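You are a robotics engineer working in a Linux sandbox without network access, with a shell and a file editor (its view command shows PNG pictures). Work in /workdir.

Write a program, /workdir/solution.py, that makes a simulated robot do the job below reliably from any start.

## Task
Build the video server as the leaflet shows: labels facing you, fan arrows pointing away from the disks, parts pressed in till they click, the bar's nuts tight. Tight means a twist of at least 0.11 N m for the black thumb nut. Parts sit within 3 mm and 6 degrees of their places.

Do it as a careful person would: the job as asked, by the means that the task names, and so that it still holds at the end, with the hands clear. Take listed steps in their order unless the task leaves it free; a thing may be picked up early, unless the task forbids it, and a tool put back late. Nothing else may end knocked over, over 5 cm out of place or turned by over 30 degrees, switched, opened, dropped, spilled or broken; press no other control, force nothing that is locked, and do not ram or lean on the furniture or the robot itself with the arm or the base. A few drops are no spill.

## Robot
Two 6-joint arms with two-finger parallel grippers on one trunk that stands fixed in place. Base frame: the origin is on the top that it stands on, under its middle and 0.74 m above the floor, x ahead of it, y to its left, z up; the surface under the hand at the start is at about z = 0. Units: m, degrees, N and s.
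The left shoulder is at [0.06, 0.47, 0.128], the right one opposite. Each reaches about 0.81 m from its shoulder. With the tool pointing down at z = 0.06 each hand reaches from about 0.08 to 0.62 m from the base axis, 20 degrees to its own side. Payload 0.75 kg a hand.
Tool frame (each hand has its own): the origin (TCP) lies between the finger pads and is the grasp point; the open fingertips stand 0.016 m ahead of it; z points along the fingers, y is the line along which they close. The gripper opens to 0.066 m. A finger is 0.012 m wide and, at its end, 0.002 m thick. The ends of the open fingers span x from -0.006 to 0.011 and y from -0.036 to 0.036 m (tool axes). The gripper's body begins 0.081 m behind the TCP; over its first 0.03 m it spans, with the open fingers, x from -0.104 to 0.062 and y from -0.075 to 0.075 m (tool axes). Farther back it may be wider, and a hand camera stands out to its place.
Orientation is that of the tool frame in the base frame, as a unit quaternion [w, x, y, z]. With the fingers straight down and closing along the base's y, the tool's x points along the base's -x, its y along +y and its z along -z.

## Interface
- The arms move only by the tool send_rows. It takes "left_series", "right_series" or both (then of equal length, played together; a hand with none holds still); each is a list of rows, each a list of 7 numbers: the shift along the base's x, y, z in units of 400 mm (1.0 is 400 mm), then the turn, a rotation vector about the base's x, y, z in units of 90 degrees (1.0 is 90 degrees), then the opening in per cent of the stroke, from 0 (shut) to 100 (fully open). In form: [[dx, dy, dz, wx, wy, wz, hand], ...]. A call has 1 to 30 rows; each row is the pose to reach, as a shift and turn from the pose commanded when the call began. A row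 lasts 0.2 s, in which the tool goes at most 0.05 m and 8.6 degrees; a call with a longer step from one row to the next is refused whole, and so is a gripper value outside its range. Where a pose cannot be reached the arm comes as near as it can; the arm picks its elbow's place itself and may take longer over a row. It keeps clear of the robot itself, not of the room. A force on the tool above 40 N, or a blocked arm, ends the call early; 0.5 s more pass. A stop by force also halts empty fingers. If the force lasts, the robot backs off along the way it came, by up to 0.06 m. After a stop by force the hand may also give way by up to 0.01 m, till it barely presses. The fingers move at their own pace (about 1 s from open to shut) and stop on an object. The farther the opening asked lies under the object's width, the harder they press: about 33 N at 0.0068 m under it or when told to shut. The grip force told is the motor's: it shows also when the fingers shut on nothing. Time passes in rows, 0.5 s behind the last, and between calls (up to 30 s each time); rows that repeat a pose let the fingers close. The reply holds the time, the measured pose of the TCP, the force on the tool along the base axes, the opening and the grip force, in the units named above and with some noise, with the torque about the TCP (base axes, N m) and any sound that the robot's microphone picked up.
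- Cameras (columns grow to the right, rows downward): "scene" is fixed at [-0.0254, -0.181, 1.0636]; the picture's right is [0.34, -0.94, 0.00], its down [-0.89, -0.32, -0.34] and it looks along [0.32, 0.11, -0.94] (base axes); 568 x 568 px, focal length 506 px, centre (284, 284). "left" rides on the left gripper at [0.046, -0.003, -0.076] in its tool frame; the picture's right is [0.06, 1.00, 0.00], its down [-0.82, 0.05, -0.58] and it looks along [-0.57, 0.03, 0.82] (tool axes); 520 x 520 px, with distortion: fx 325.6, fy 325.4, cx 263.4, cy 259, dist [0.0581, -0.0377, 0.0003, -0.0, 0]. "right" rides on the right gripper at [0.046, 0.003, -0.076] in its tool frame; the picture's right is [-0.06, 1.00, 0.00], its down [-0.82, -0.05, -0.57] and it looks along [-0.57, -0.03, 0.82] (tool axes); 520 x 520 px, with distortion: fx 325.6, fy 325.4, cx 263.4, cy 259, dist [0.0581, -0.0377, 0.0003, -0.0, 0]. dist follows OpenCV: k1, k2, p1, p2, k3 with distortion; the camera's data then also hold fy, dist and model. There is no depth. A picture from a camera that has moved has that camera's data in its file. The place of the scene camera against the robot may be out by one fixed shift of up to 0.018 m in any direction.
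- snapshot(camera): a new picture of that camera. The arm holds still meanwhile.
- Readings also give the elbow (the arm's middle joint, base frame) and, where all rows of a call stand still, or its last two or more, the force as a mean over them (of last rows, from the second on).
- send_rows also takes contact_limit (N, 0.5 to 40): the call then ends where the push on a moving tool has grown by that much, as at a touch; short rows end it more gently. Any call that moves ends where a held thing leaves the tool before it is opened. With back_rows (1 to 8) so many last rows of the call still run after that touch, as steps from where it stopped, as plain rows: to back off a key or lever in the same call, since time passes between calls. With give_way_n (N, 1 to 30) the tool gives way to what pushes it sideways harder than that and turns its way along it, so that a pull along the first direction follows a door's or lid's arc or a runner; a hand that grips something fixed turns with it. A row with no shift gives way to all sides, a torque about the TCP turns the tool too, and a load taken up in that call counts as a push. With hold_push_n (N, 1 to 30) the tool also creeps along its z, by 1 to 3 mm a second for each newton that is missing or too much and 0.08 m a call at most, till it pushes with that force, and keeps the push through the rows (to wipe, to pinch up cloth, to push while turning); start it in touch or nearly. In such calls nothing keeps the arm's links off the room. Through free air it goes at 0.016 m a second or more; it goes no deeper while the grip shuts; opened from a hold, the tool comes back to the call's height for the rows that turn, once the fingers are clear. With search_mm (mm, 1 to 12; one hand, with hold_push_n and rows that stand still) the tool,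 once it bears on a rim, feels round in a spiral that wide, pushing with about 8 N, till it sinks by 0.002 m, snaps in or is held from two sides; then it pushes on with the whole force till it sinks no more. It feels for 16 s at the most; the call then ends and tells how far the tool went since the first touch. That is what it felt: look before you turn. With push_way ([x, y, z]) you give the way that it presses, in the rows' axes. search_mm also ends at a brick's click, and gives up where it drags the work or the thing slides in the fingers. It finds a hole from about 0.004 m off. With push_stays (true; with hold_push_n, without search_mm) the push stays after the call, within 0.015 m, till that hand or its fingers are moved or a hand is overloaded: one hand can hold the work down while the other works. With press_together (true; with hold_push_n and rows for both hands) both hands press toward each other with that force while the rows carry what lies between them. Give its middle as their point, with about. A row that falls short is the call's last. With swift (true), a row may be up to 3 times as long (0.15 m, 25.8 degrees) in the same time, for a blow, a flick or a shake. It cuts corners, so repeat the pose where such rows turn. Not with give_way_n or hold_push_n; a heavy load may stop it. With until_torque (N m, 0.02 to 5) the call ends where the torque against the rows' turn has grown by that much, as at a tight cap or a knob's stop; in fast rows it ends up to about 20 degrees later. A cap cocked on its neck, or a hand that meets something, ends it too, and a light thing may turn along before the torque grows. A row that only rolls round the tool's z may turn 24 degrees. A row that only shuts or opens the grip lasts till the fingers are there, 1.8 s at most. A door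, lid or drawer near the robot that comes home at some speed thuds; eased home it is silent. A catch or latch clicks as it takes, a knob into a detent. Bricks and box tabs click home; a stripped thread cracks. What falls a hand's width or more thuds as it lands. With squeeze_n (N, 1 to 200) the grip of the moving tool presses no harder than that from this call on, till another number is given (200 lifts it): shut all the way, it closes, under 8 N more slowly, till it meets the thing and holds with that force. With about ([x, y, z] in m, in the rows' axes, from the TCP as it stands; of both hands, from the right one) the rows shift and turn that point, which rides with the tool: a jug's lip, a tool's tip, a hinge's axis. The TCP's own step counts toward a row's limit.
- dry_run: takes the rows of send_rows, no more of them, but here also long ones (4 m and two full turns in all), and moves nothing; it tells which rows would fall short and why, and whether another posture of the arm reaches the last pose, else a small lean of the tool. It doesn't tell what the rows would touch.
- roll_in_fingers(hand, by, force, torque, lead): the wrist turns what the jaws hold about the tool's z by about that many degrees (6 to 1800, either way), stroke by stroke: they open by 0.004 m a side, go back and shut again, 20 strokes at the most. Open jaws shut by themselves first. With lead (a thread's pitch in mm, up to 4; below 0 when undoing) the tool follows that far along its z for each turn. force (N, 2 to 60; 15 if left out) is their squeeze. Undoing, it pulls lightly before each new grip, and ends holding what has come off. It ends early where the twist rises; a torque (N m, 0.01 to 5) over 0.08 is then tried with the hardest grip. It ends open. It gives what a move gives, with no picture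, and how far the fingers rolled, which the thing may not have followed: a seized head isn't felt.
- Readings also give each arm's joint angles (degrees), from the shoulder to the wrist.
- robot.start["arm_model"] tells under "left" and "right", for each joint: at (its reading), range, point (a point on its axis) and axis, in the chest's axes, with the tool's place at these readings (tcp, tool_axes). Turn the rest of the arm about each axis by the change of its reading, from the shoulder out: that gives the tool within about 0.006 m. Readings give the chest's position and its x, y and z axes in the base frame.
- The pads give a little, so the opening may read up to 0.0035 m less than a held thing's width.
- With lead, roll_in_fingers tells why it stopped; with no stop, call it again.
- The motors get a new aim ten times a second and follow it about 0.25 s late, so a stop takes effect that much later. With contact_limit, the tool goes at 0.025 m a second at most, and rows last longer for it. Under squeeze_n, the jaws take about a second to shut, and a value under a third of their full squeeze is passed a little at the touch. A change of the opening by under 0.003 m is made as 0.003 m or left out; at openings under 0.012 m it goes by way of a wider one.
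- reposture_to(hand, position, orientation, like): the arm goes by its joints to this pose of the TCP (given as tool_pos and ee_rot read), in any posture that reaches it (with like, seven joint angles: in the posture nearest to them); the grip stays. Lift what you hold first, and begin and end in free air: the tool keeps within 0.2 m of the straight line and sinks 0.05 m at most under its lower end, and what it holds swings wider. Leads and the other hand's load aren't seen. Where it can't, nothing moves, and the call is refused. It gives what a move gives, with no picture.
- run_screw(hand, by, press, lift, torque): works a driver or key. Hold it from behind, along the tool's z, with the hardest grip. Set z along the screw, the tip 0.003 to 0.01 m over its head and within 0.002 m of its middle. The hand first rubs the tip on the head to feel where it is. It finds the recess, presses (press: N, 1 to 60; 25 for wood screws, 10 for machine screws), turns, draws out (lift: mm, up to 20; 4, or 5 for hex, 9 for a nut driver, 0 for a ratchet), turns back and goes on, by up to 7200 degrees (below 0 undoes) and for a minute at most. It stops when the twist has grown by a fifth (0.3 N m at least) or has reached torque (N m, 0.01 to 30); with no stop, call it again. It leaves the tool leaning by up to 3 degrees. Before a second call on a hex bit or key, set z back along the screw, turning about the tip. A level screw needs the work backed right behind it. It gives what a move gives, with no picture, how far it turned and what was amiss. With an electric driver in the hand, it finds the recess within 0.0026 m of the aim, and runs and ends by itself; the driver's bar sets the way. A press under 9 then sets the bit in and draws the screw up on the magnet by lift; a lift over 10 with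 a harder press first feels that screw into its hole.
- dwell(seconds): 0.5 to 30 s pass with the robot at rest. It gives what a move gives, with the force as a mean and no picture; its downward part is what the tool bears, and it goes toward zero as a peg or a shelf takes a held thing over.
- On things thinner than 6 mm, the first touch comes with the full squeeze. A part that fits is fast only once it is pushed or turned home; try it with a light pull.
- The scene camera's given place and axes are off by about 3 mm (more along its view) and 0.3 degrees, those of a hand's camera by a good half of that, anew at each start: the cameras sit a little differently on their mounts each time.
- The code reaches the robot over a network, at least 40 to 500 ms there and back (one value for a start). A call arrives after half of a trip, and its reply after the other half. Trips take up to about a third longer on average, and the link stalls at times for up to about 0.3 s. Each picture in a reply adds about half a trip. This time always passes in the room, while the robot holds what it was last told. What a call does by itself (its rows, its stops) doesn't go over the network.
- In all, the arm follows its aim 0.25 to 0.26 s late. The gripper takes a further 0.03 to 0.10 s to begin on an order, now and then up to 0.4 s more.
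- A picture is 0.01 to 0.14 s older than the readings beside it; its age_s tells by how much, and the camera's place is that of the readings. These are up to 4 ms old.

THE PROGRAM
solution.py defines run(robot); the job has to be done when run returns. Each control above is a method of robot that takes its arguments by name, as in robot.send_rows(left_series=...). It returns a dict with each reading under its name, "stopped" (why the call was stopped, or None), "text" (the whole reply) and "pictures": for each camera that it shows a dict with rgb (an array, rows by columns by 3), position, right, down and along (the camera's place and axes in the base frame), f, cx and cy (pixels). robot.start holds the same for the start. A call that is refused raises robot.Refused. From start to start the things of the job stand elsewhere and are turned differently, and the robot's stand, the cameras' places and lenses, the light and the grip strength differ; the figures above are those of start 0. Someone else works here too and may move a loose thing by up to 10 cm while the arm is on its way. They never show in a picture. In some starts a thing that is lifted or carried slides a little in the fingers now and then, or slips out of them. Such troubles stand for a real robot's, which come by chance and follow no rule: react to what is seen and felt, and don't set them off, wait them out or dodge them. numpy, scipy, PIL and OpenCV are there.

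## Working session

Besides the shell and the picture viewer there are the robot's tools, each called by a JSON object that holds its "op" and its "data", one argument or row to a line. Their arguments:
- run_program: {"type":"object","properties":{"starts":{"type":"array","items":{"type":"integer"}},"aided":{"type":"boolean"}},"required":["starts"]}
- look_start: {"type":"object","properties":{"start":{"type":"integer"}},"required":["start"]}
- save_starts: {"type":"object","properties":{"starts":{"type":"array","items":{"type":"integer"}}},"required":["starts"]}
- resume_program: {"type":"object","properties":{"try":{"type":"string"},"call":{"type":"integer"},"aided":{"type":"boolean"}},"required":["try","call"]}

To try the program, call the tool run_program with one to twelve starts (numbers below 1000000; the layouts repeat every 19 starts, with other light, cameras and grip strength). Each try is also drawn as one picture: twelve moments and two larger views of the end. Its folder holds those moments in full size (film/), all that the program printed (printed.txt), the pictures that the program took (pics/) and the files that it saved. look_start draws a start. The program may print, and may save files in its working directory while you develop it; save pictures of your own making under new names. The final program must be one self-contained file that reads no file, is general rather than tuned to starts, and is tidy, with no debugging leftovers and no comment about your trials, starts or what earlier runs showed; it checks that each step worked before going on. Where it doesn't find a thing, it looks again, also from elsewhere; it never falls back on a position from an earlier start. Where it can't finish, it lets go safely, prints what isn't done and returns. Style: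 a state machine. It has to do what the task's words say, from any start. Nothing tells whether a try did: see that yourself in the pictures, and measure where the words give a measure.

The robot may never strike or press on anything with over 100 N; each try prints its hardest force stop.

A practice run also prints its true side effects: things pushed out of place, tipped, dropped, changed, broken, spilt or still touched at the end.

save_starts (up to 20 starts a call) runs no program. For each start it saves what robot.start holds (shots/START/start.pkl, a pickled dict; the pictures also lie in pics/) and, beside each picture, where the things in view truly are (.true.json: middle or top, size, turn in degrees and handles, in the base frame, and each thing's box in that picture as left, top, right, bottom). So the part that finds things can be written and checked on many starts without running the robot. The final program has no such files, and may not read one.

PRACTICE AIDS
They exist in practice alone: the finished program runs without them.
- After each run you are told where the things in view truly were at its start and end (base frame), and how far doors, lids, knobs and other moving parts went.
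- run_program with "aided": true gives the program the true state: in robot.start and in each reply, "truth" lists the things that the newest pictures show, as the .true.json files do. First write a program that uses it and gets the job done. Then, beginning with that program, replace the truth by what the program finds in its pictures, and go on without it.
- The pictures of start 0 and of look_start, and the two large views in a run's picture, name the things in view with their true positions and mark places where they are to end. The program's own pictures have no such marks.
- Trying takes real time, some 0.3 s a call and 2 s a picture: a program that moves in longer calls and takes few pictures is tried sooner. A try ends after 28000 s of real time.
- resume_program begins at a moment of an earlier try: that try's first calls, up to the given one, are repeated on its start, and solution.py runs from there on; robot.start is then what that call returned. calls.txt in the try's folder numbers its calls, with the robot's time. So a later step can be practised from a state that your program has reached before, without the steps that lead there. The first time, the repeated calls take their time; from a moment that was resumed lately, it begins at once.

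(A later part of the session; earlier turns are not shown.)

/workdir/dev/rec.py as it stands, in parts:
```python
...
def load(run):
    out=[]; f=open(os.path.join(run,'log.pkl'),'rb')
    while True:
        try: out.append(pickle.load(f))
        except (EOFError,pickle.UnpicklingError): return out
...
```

```bash
cd /workdir; cat dev/lib.py dev/rec.py dev/loc.py dev/fingerfit.py dev/views.py dev/cal4.py; cat solution.py; ls shots/0 shots/0/*; python -c "
import json;d=json.load(open('shots/0/pics/000_scene.true.json'));print(json.dumps(d)[:3000])" 2>&1 | head -50
```

```text
import glob as _g
for _f in sorted(_g.glob('/workdir/src/*.py')): exec(compile(open(_f).read(),_f,'exec'))
np.set_printoptions(suppress=True,precision=2,linewidth=170)
def render(view,scene,step=1):
    u,v=np.meshgrid(np.arange(0,view.size[0],step),np.arange(0,view.size[1],step))
    d,h,c=view.cast(scene,view.slopes(np.stack([u,v],-1).reshape(-1,2)))
    return np.nan_to_num(c.reshape(u.shape+(3,)),nan=60).clip(0,255).astype(np.uint8)
def overlay(view,scene,bodies=None,scale=2,crop=None,gamma=0.6,label=None):
    im=cv2.resize(view.rgb,None,fx=scale,fy=scale,interpolation=cv2.INTER_CUBIC); im=np.ascontiguousarray((255*(im/255.)**gamma).astype(np.uint8)[...,::-1])
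    e=Edges(view,scene,scene if bodies is None else bodies,np.zeros(3),most=4000)
    if e.count:
        l=e.likeness_at(np.zeros((1,6)))[:,0]
        for p,a in zip(e.image_points,l): cv2.circle(im,tuple((((p+.5)*scale-.5)*8).astype(int)),7,(0,255,255) if a>0.55 else (0,0,255),-1,cv2.LINE_AA,3)
    if crop is not None:
        c,h=crop; c=view.project(np.array(c,float)); im=cv2.getRectSubPix(im,(int(2*h*scale),)*2,tuple(((c+.5)*scale-.5).tolist()))
    im=np.ascontiguousarray(im[::-1,::-1])
    if label: cv2.putText(im,str(label),(2,14),0,.5,(255,0,255))
    return im
def sheet(ims,cols,path='/workdir/v/a.png'):
    ims=list(ims)
    while len(ims)%cols: ims.append(np.zeros_like(ims[0]))
    cv2.imwrite(path,np.vstack([np.hstack(ims[i:i+cols]) for i in range(0,len(ims),cols)]))
import pickle,time,cv2,os,numpy as np
class Rec:
    """Wraps the robot and logs every call."""
    def __init__(s,robot):
        s.r=robot; s.Refused=robot.Refused; s.start=robot.start; s.n=0; s.note=None
        s.f=open('log.pkl','wb'); s.save('start',{},robot.start,0)
    def save(s,name,k,r,dt):
        d=dict(r); d['pictures']={c:{a:b for a,b in p.items() if a!='rgb'} for c,p in r.get('pictures',{}).items()}
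        for c,p in r.get('pictures',{}).items(): d['pictures'][c]['png']=cv2.imencode('.png',p['rgb'])[1]
        pickle.dump(dict(n=s.n,name=name,args=k,reply=d,dt=dt,note=s.note),s.f); s.f.flush()
    def __getattr__(s,name):
        def call(**k):
            t=time.time(); r=getattr(s.r,name)(**k)
            if name!='dry_run': s.n+=1
            s.save(name,k,r,time.time()-t); return r
        return call
def load(run):
    out=[]; f=open(os.path.join(run,'log.pkl'),'rb')
    while True:
        try: out.append(pickle.load(f))
        except (EOFError,pickle.UnpicklingError): return out
def rgb(p): return cv2.imdecode(p['png'],1)
import pickle,time
exec(open('/workdir/dev/cal4.py').read().split("def calibrate")[0])
KB=Body(KIT,np.eye(4))
def rough_bases(view,hand):
    pitch=6.; xs,ys=np.arange(0,660,pitch),np.arange(-420,420,pitch)
    pts=np.stack(np.meshgrid(xs,ys,[PCB],indexing='ij'),-1).reshape(-1,3)
    c=sample(view.smoothed(1.5),view.project(pts).reshape(len(xs),len(ys),2)); seen=view.sees([hand],pts).reshape(c.shape[:2])
    green=(c[...,1]>1.25*np.maximum(c[...,0],c[...,2])+2)
    ev=(seen*np.where(green,1,-.25)).astype(np.float32); out=[]
    g=np.stack(np.meshgrid(np.arange(-162,163,pitch),np.arange(-240,241,pitch),indexing='ij'),-1)
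    for yaw in (-12,-6,0,6,12):
        l=g@rz(yaw)[:2,:2]; t=np.full(l.shape[:2],-.7,np.float32)
        for (x0,x1),(y0,y1) in (MAINBOARD,BACKPLANE): t[(l[...,0]>x0)&(l[...,0]<x1)&(l[...,1]>y0)&(l[...,1]<y1)]=1
        s=cv2.filter2D(ev,-1,t,borderType=cv2.BORDER_CONSTANT); pk=(s==cv2.dilate(s,np.ones((15,15))))&(s>0)
        out+=[(s[i,j]*(1-abs(yaw)/200),xs[i],ys[j],yaw) for i,j in np.argwhere(pk)]
    out.sort(reverse=True); keep=[]
    for o in out:
        if all(np.hypot(o[1]-k[1],o[2]-k[2])>40 for k in keep): keep.append(o)
    return keep[:3]
def moved(piv,step): return inv(nudged(shift(*piv),step)@shift(*-piv))
res={}
for s in range(19):
    r=pickle.load(open(f'/workdir/shots/{s}/start.pkl','rb'))
    for side in ('left','right'):
        t0=time.time(); p=r['pictures'][side]; tool=rpose(r,side); mount=inv(tool)@cpose(p); v=View(p,cpose(p)); best=None
        C=rough_bases(v,Body(finger_mask(66),tool))
        for sc,x,y,yaw in C[:1]:
            base=inv(shift(x,y)@rz(yaw)); v.pose=base@cpose(p); piv=v.on_level(v.centre-[0,120],PCB)
            for grain,reach,pr,search in ((5,30,spread(10,10,8,3,3,3),600),(3,14,spread(4,4,4,1.5,1.5,1.5),200),(2,8,spread(3,3,3,1,1,1),0),(1,4,spread(2,2,2,.5,.5,.5),0)):
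                f=Fit([Edges(v,[KB,Body(finger_mask(66),v.pose@inv(mount))],[KB],piv,reach,grain,most=400)],pr,search=search); v.pose=moved(piv,f.step)@v.pose
        d=step_between(base@cpose(p),v.pose); print(s,side,[tuple(int(a) for a in c) for c in C],'share %.2f'%f.share,d,'%.2f'%(time.time()-t0)); res[s,side]=v.pose,mount
pickle.dump(res,open('/workdir/dev/startposes.pkl','wb'))
import pickle
exec(open('/workdir/dev/cal4.py').read().split("if __name__")[0])
from scipy.optimize import least_squares
G=[g for g in pickle.load(open('/workdir/dev/grip.pkl','rb')) if g['side']=='right']
M={}
for s in range(19):
    r=pickle.load(open(f'/workdir/shots/{s}/start.pkl','rb'))
    for side in ('left','right'):
        M[str(s),side]=inv(rpose(r,side))@cpose(r['pictures'][side]); G.append(dict(k=str(s),side=side,width=r[side+'_width']*1e3,p=r['pictures'][side]))
keys=list(M); steps=np.zeros((len(keys),6))
def fingers(p,w):
    secs=[(p[0],p[1],p[2],p[3],p[4]),(-20,p[5],p[6],p[7],p[8])]
    return [np.vstack([[(a,s*(w/2+c),z),(b,s*(w/2+c),z),(b,s*(w/2+d),z),(a,s*(w/2+d),z)] for z,a,b,c,d in secs]) for s in (-1,1)]
p0=np.array([16,-1.7,8.5,0,0.5,-15,19.5,2.9,18.]); p=p0.copy()
EDG=[(2,6,16),(0,1,8),(0,4,16)]
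def pts(g,p,st):
    v=View(g['p'],nudged(M[g['k'],g['side']],st)); uv=[];n=[]
    for P in fingers(p,g['width']):
        for i,j,m in EDG:
            Q=P[i]+(P[j]-P[i])*np.linspace(.12,.88,m)[:,None]; u=v.project(Q); d=unit(v.project(Q+(P[j]-P[i])*.01)-u); nn=d[:,::-1]*[1,-1]
            uv.append(u); n.append(nn*np.sign(((u-v.project(P.mean(0)))*nn).sum(1))[:,None])
    return np.vstack(uv),np.vstack(n)
for g in G: g['im']=View(g['p'],None).smoothed(.7).max(2); g['i']=keys.index((g['k'],g['side']))
rng=np.random.default_rng(0); W=1/np.array([1.5,1.5,1.5,.2,.2,.2])
for g in G[10:]:
    uv,n=pts(g,p,np.zeros(6)); J=np.stack([pts(g,p,e)[0]-uv for e in np.eye(6)],-1); c=rng.normal(size=(4000,6))/W*1.2
    U=uv+np.einsum('nij,cj->cni',J,c); sc=np.clip(sample(g['im'],U+n*1.5)-sample(g['im'],U-n*1.5),0,25).mean(1); steps[g['i']]=c[sc.argmax()]
for it,reach in enumerate((5,3,2,2)):
    for g in G:
        uv,n=pts(g,p,steps[g['i']]); o=np.arange(-reach-1,reach+1.1,.125); pr=sample(g['im'],uv[:,None]+n[:,None]*o[:,None]); d=pr[:,8:]-pr[:,:-8]; k=d.argmax(1)
        w=np.clip(d-d.max(1,keepdims=True)*.7,0,None)+1e-9; off=(w*o[4:-4]).sum(1)/w.sum(1)
        g['ok']=(d.max(1)>6)&(k>0)&(k<d.shape[1]-1)&(g['width']>5); g['uv']=uv+n*off[:,None]; g['n']=n
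    def res(x):
        st=x[9:].reshape(-1,6); out=[(x[:9]-p0)*[5,.3,.3,.3,30,.1,.1,.1,30],(st*W).ravel()*.5]
        for g in G: out.append(((pts(g,x[:9],st[g['i']])[0]-g['uv'])*g['n']).sum(1)[g['ok']])
        return np.concatenate(out)
    x=np.r_[p,steps.ravel()]
    for _ in range(2):
        r0=res(x); J=np.zeros((len(r0),len(x))); own=np.concatenate([np.full(9,-1),np.repeat(np.arange(len(keys)),6)]+[np.full(g['ok'].sum(),g['i']) for g in G])
        for j in range(9): e=np.zeros(len(x)); e[j]=.01; J[:,j]=(res(x+e)-r0)/.01
        for j in range(6):
            e=np.zeros(len(x)); e[9+j::6]=.01; d=(res(x+e)-r0)/.01; m=np.flatnonzero(own>=0); J[m,9+6*own[m]+j]=d[m]
        w=1/(1+(r0/.5)**2); w[:9+steps.size]=1; x=x-np.linalg.solve(J.T*w@J,J.T*w@r0)
    p=x[:9]; steps=x[9:].reshape(-1,6); print(p,np.median(np.abs(res(x)[9+steps.size:])),steps.mean(0),steps.std(0))
for k in ('1','12'):
    for s in ('left','right'): print(k,s,steps[keys.index((k,s))])
print(np.array([M[k][:3,3] for k in keys[1::2]]).std(0),np.array([M[k][:3,3]+steps[keys.index(k)][:3] for k in keys[1::2]]).std(0),np.array([M[k][:3,3]+steps[keys.index(k)][:3] for k in keys[1::2]]).mean(0))
import pickle,cv2,numpy as np
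from kin import *
from rec import rgb
GA={'1':[-3.35,-2.61,-0.5,-0.43,0.67,-0.42,0.04],'12':[3.78,-3.49,1.83,0.27,-0.65,0.01,0.05]}
Kc=np.array([[325.6,0,263.4],[0,325.4,259],[0,0,1]]); Dc=np.array([0.0581,-0.0377,0.0003,0,0])
def views(which=('1','12')):
    out=[]
    for k in which:
        V,X=pickle.load(open(f'/workdir/runs/004_start{k}/sfm.pkl','rb')); x=np.array(GA[k]); G=expR(rad(x[3:6])); mask={}
        for v in V: v['rgb']=rgb(v['p'])
        for side in SG:
            g=np.array([cv2.cvtColor(v['rgb'],cv2.COLOR_RGB2GRAY) for v in V if v['side']==side])
            mask[side]=cv2.erode((np.percentile(g,85,axis=0)>62).astype(np.uint8),np.ones((9,9)))
        for v in V:
            if v['inl']<40: continue
            c=G@(v['ct']-[.35,0,0])*(1+x[6]*.01)+[.35,0,0]+x[:3]*1e-3-[0.335,-0.02,0]
            out.append(dict(c=c*1e3,R=G@v['Rt'],rgb=v['rgb'],mask=mask[v['side']],side=v['side'],run=k,n=v['n']))
    return out
def proj(v,P):
    Q=(P-v['c'])@v['R']; z=np.maximum(Q[...,2],1); x=Q[...,0]/z; y=Q[...,1]/z; r=np.minimum(x*x+y*y,2); k=1+Dc[0]*r+Dc[1]*r*r
    return np.stack([(x*k+2*Dc[2]*x*y)*Kc[0,0]+Kc[0,2],(y*k+Dc[2]*(r+2*y*y))*Kc[1,1]+Kc[1,2]],-1)
def plane(V,o,u,w,ur,wr,s,best=9,gamma=0.6,grid=10,axis=None,minc=0.2):
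    """image of the plane o+a*u+b*w; a to the right, b downward"""
    a=np.linspace(*ur,int(abs(ur[1]-ur[0])*s)+1); b=np.linspace(*wr,int(abs(wr[1]-wr[0])*s)+1)
    P=(np.array(o)+a[None,:,None]*np.array(u)+b[:,None,None]*np.array(w)).astype(np.float32)
    n=np.array(axis,float); mid=P[len(b)//2,len(a)//2]; sc=[]
    for v in V:
        uv=proj(v,P[::len(b)//8,::len(a)//8]).astype(np.float32); m=cv2.remap(v['mask'],uv[...,0],uv[...,1],cv2.INTER_NEAREST).mean()
        d=v['c']-mid; c=d@n/np.linalg.norm(d); sc.append(m*c**2/np.linalg.norm(d)*(c>minc))
    st=[]
    for i in np.argsort(sc)[::-1][:best]:
        v=V[i]; uv=proj(v,P).astype(np.float32); im=cv2.remap(v['rgb'],uv[...,0],uv[...,1],cv2.INTER_CUBIC).astype(np.float32)
        im[cv2.remap(v['mask'],uv[...,0],uv[...,1],cv2.INTER_NEAREST)==0]=np.nan; st.append(im)
    import warnings; warnings.simplefilter('ignore')
    im=np.nan_to_num(np.nanmedian(st,0)) if len(st)>1 else np.nan_to_num(st[0]); im=np.ascontiguousarray((255*(im/255)**gamma).clip(0,255).astype(np.uint8)[...,::-1])
    ov=im.copy()
    for val in range(int(min(ur)//grid+1)*grid,int(max(ur)),grid):
        x=int(round(abs(val-ur[0])*s)); cv2.line(ov,(x,0),(x,len(b)),(0,255,255),1); cv2.putText(im,str(val),(x-10,12),0,.38,(0,0,255)); cv2.putText(ov,str(val),(x-10,12),0,.38,(0,0,255))
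    for val in range(int(min(wr)//grid+1)*grid,int(max(wr)),grid):
        y=int(round(abs(val-wr[0])*s)); cv2.line(ov,(0,y),(len(a),y),(0,255,255),1); cv2.putText(im,str(val),(0,y+4),0,.38,(0,0,255)); cv2.putText(ov,str(val),(0,y+4),0,.38,(0,0,255))
    return cv2.addWeighted(im,.8,ov,.2,0)
def top(V,z,xr,yr,s,**k): return plane(V,[0,0,z],[0,1,0],[1,0,0],yr[::-1],xr[::-1],s,axis=[0,0,1],**k)
def crops(V,P,half,n=6,size=420,cols=3,gamma=0.55,draw=None,skip=0):
    """virtual upright close-ups of point P from n different directions"""
    P=np.array(P,float); c=[]
    for v in V:
        d=v['c']-P; D=np.linalg.norm(d); Q=P+half*0.7*np.array([[0,0,0],[1,0,0],[-1,0,0],[0,1,0],[0,-1,0]])
        uv=proj(v,Q).astype(np.float32)[None]
        if (d@v['R'][:,2])<0 and cv2.remap(v['mask'],uv[...,0],uv[...,1],cv2.INTER_NEAREST).mean()>0.7: c.append((v,d/D,D))
    pick=[]
    while c and len(pick)<n+skip:
        c.sort(key=lambda e:-min([np.linalg.norm(e[1]-p[1]) for p in pick]+[0.7])/e[2]**1.5); pick.append(c.pop(0))
    ims=[]
    for v,d,D in pick[skip:]:
        r=np.cross([0,0,1],d); r/=np.linalg.norm(r); dn=np.cross(r,d); a=np.linspace(-half,half,size)
        uv=proj(v,P+a[None,:,None]*r+a[:,None,None]*dn).astype(np.float32)
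        im=cv2.remap(v['rgb'],uv[...,0],uv[...,1],cv2.INTER_CUBIC); im=np.ascontiguousarray((255*(im/255.)**gamma).astype(np.uint8)[...,::-1])
        if draw:
            for X,col in draw(v):
                Y=X-v['c']; Y=Y*(-D/(Y@d))[:,None]+v['c']-P
                for x,y in (np.c_[Y@r,Y@dn]/half+1)*(size-1)/2: cv2.circle(im,(int(x*8),int(y*8)),5,col,-1,cv2.LINE_AA,3)
        cv2.putText(im,f"{v['run']}:{v['n']} az{deg(np.arctan2(d[1],d[0])):.0f} el{deg(np.arcsin(d[2])):.0f}",(2,12),0,.45,(0,0,255)); ims.append(im)
    while len(ims)%cols: ims.append(np.zeros((size,size,3),np.uint8))
    return np.vstack([np.hstack(ims[i:i+cols]) for i in range(0,len(ims),cols)])
import sys,pickle; sys.path.insert(0,'/workdir/dev')
exec(open('/workdir/dev/lib.py').read())
from rec import load,rgb
import kin
def rpose(r,s):
    T=np.eye(4); T[:3,:3]=kin.q2R(r[s+'_ee_rot']); T[:3,3]=np.array(r[s+'_tool_pos'])*1e3; return T
def cpose(p):
    T=np.eye(4); T[:3,:3]=Rotation.from_matrix(np.c_[p['right'],p['down'],p['along']]).as_matrix(); T[:3,3]=np.array(p['position'])*1e3; return T
def calibrate(k):
    P=pickle.load(open('/workdir/dev/poses.pkl','rb')); L=load(f'/workdir/runs/004_start{k}'); out={}
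    for side in ('left','right'):
        ch=Chain(side); r=L[0]['reply']; mount=inv(rpose(r,side))@cpose(r['pictures'][side]); cal=Calibration(ch,shift(-335,20,0),mount); S=[]
        for c in L:
            p=c['reply']['pictures'].get(side)
            if p is None or (k,c['n']) not in P or c['name']=='start': continue
            T=P[(k,c['n'])]; q=ch.joints(cpose(p)@inv(mount)); S.append((q,T,p)); cal.add(q,T,inv(spread(.3,.3,.3,.05,.05,.05)))
        e=np.array([step_between(cal.camera(q)[0],T) for q,T,p in S]); print(k,side,len(S),cal.values,'res',np.median(np.abs(e),0)*1.48)
        cal.S=S; out[side]=cal
    return out
if __name__=='__main__':
    P=pickle.load(open('/workdir/dev/poses.pkl','rb')); print(list(P.items())[:1])
    for k in ('1','12'): c=calibrate(k); print(c['right'].first_mount, np.sqrt(np.diag(c['right'].covariance)))
import sys,time; sys.path.insert(0,'/workdir/dev')
from kin import *
from rec import Rec
np.set_printoptions(suppress=True,precision=2,linewidth=170)
class Arm:
    def __init__(s,robot,side):
        s.r=robot; s.side=side; s.last=robot.start
        s.p,s.R=pose(s.last,side); s.g=100; s.q=ik(side,s.p,s.R); s.tag=''
    def rows(s,ps,**k):
        rows=[list((p-s.p)/0.4)+list(logR(R@s.R.T)/(np.pi/2))+[s.g] for p,R in ps]
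        s.r.note=(s.side,ps[-1],s.tag)
        s.last=s.r.send_rows(**{s.side+'_series':rows},**k); s.p,s.R=ps[-1]
        if s.last['stopped'] or 'short' in s.last['text']: print('STOP',s.last['stopped'],[l for l in s.last['text'].split('\n') if not l.startswith(('left_','right_','chest'))])
    def go(s,p,R,**k):
        q=ik(s.side,p,R,s.q); n=1
        while True:
            ps=[fk(s.side,s.q+(q-s.q)*i/n) for i in range(n+1)]
            if all(np.linalg.norm(a[0]-b[0])<0.048 and deg(np.linalg.norm(logR(a[1]@b[1].T)))<8.4 for a,b in zip(ps,ps[1:])): break
            n+=1
        ps=ps[1:]
        while ps: s.rows(ps[:20],**k); ps=ps[20:]
        s.q=q
    def say(s,t):
        p,R=pose(s.last,s.side); print(t,'pos',p*1e3,'cmd-pos',(s.p-p)*1e3,'lag',s.q-joints(s.last,s.side),'F',s.last[s.side+'_ft_force'],'t',s.last['time_s'])
def run(robot):
    robot=Rec(robot); rng=np.random.default_rng(0)
    A={s:Arm(robot,s) for s in SG}; a=A['right']; b=A['left']
    P=lambda *v: np.array(v,float)
    b.go(P(0.3,0.3,0.22),DOWN)
    a.go(P(0.27,-0.15,0.18),DOWN); q0=a.q.copy(); v=np.array([.3,.3,-.3,.4,.4,.4]); k=0
    for mode in ('pre','single','double','triple','again','small'):
        for u in range(5 if mode=='pre' else 10):
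            k+=0.3 if mode=='small' else 1
            p=fk('right',q0+(k-25)*v); a.tag=mode
            if mode=='pre': a.go(*p)
            else: a.rows([p]*{'double':2,'triple':4}.get(mode,1))
            if mode=='again': a.tag='again2'; a.rows([p])
    for u in range(10):
        k+=1; p=fk('right',q0+(k-25)*v); a.p,a.R=p; qq=Rot.from_matrix(p[1]).as_quat(); robot.note=('right',p,'repo')
        robot.reposture_to(hand='right',position=list(p[0]),orientation=[qq[3],*qq[:3]])
shots/0/start.pkl

shots/0:
pics
start.pkl

shots/0/pics:
000_left.json
000_left.png
000_left.true.json
000_right.json
000_right.png
000_right.true.json
000_scene.json
000_scene.png
000_scene.true.json
{"time_s": 0.0, "things": [{"name": "disk clamp bar", "centre": [0.295, 0.185, 0.02], "size": [0.018, 0.186, 0.006], "yaw": -90.0, "tilt": 0, "foot_top_z": [0.017, 0.023], "box": [164, 224, 205, 300]}, {"name": "heat sink", "centre": [0.415, -0.225, 0.022], "size": [0.086, 0.04, 0.028], "yaw": -90.0, "tilt": 0, "foot_top_z": [0.008, 0.036], "box": [357, 264, 376, 283]}, {"name": "red disk drive", "centre": [0.28, 0.285, 0.046], "size": [0.1, 0.015, 0.076], "yaw": -90.0, "tilt": 0, "foot_top_z": [0.009, 0.084], "box": [110, 231, 162, 262]}, {"name": "yellow disk drive", "centre": [0.37, 0.285, 0.046], "size": [0.1, 0.015, 0.076], "yaw": -90.0, "tilt": 0, "foot_top_z": [0.009, 0.084], "box": [129, 196, 179, 227]}, {"name": "green disk drive", "centre": [0.235, 0.285, 0.046], "size": [0.1, 0.015, 0.076], "yaw": -90.0, "tilt": 0, "foot_top_z": [0.009, 0.084], "box": [101, 249, 153, 280]}, {"name": "blue disk drive", "centre": [0.325, 0.285, 0.046], "size": [0.1, 0.015, 0.076], "yaw": -90.0, "tilt": 0, "foot_top_z": [0.009, 0.084], "box": [120, 213, 170, 244]}, {"name": "black thumb nut", "centre": [0.439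, -0.023, 0.014], "size": [0.02, 0.019, 0.012], "yaw": -28.0, "tilt": 0, "foot_top_z": [0.008, 0.02]}, {"name": "case fan", "centre": [0.213, -0.406, 0.019], "size": [0.025, 0.06, 0.06], "yaw": -90.0, "tilt": 104, "foot_top_z": [0.0, 0.039], "box": [415, 369, 434, 405]}, {"name": "push pin", "centre": [0.484, -0.299, 0.007], "size": [0.013, 0.013, 0.021], "yaw": 161.0, "tilt": 90, "foot_top_z": [0.0, 0.013], "box": [413, 253, 421, 262]}, {"name": "black thumb nut", "centre": [0.559, 0.246, 0.006], "size": [0.02, 0.019, 0.012], "yaw": -2.0, "tilt": 0, "foot_top_z": [0.0, 0.012], "box": [202, 156, 211, 165]}, {"name": "case fan", "centre": [0.559, -0.351, 0.013], "size": [0.025, 0.06, 0.06], "yaw": 64.0, "tilt": 90, "foot_top_z": [0.0, 0.025], "box": [428, 217, 468, 255]}, {"name": "push pin", "centre": [0.431, -0.145, 0.015], "size": [0.013, 0.013, 0.021], "yaw": -70.0, "tilt": 90, "foot_top_z": [0.006, 0.024]}, {"name": "memory module", "centre": [0.23, -0.325, 0.023], "size": [0.068, 0.004, 0.03], "yaw": -90.0, "tilt": 0, "foot_top_z": [0.008, 0.038], "box": [383, 359, 408, 372]}, {"name": "memory module", "centre": [0.272, -0.325, 0.023], "size": [0.068, 0.004, 0.03], "yaw": -90.0, "tilt": 0, "foot_top_z": [0.008, 0.038], "box": [388, 340, 410, 352]}, {"name": "camera power card", "centre": [0.317, -0.33, 0.034], "size": [0.092, 0.01, 0.052], "yaw": -90.0, "tilt": 0, "foot_top_z": [0.008, 0.06], "box": [391, 316, 406, 329]}, {"name": "power module", "centre": [0.44, -0.479, 0.013], "size": [0.092, 0.026, 0.046], "yaw": -112.0, "tilt": 90, "foot_top_z": [0.0, 0.026], "box": [467, 279, 518, 324]}]}
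```

View /workdir/start0/pics/000_scene.png

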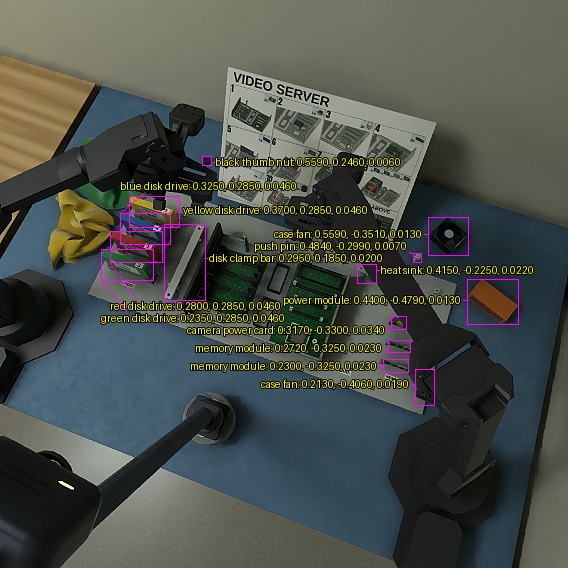

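```bash
cd /workdir; ls runs; python - <<'E'
import sys; sys.path.insert(0,'dev')
from rec import load
L=load('runs/005_start1') if __import__('os').path.exists('runs/005_start1') else None
import glob
for r in sorted(glob.glob('runs/00[456]_start*'))[:6]:
    L=load(r); print(r,len(L))
    seen=set()
    for c in L:
        key=(c['name'],bool(c['reply'].get('stopped')))
        if key in seen or c['name']=='start': continue
        seen.add(key); print('  ',c['name'],list(c['reply']['pictures']),c['reply'].get('stopped'),[l for l in c['reply']['text'].split('\n') if not l.startswith(('left_','right_','chest'))])
E
```

```text
002_start1
003_start1
004_start1
004_start12
005_start1
005_start12
006_start1
006_start12
006_start2
006_start3
006_start4
006_start5
runs/004_start1 176
   send_rows [] None ['time_s: 2.3', "left joints allow a turn about the tool's z of: [180.0, -170.0]"]
   snapshot ['right'] None ['taken']
runs/004_start12 175
   send_rows [] None ['time_s: 1.9', "left joints allow a turn about the tool's z of: [180.0, -170.0]"]
   snapshot ['right'] None ['taken']
runs/005_start1 111
   send_rows [] None ['time_s: 1.3', "left joints allow a turn about the tool's z of: [210.0, -130.0]"]
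   snapshot ['right'] None ['taken']
   dwell [] None ['time_s: 14.3']
   send_rows [] stopped in row 1 (right hand): the force on the tool changed by as much as was asked; the commanded pose now lies on the row's line, as far along as the tool got ['time_s: 64.4', "right joints allow a turn about the tool's z of: [100.0, -250.0]", "stopped in row 1 (right hand): the force on the tool changed by as much as was asked; the commanded pose now lies on the row's line, as far along as the tool got"]
   reposture_to [] None ['time_s: 66.3']
runs/005_start12 111
   send_rows [] None ['time_s: 1.1', "left joints allow a turn about the tool's z of: [210.0, -130.0]"]
   snapshot ['right'] None ['taken']
   dwell [] None ['time_s: 14.7']
   send_rows [] stopped in row 1 (right hand): the force on the tool changed by as much as was asked; the commanded pose now lies on the row's line, as far along as the tool got ['time_s: 68.0', "right joints allow a turn about the tool's z of: [100.0, -250.0]", "stopped in row 1 (right hand): the force on the tool changed by as much as was asked; the commanded pose now lies on the row's line, as far along as the tool got"]
   reposture_to [] None ['time_s: 69.9']
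runs/006_start1 78
   send_rows [] None ['time_s: 1.5', "left joints allow a turn about the tool's z of: [210.0, -140.0]"]
   reposture_to [] None ['time_s: 66.9']
runs/006_start12 78
   send_rows [] None ['time_s: 1.3', "left joints allow a turn about the tool's z of: [210.0, -140.0]"]
   reposture_to [] None ['time_s: 69.9']
```

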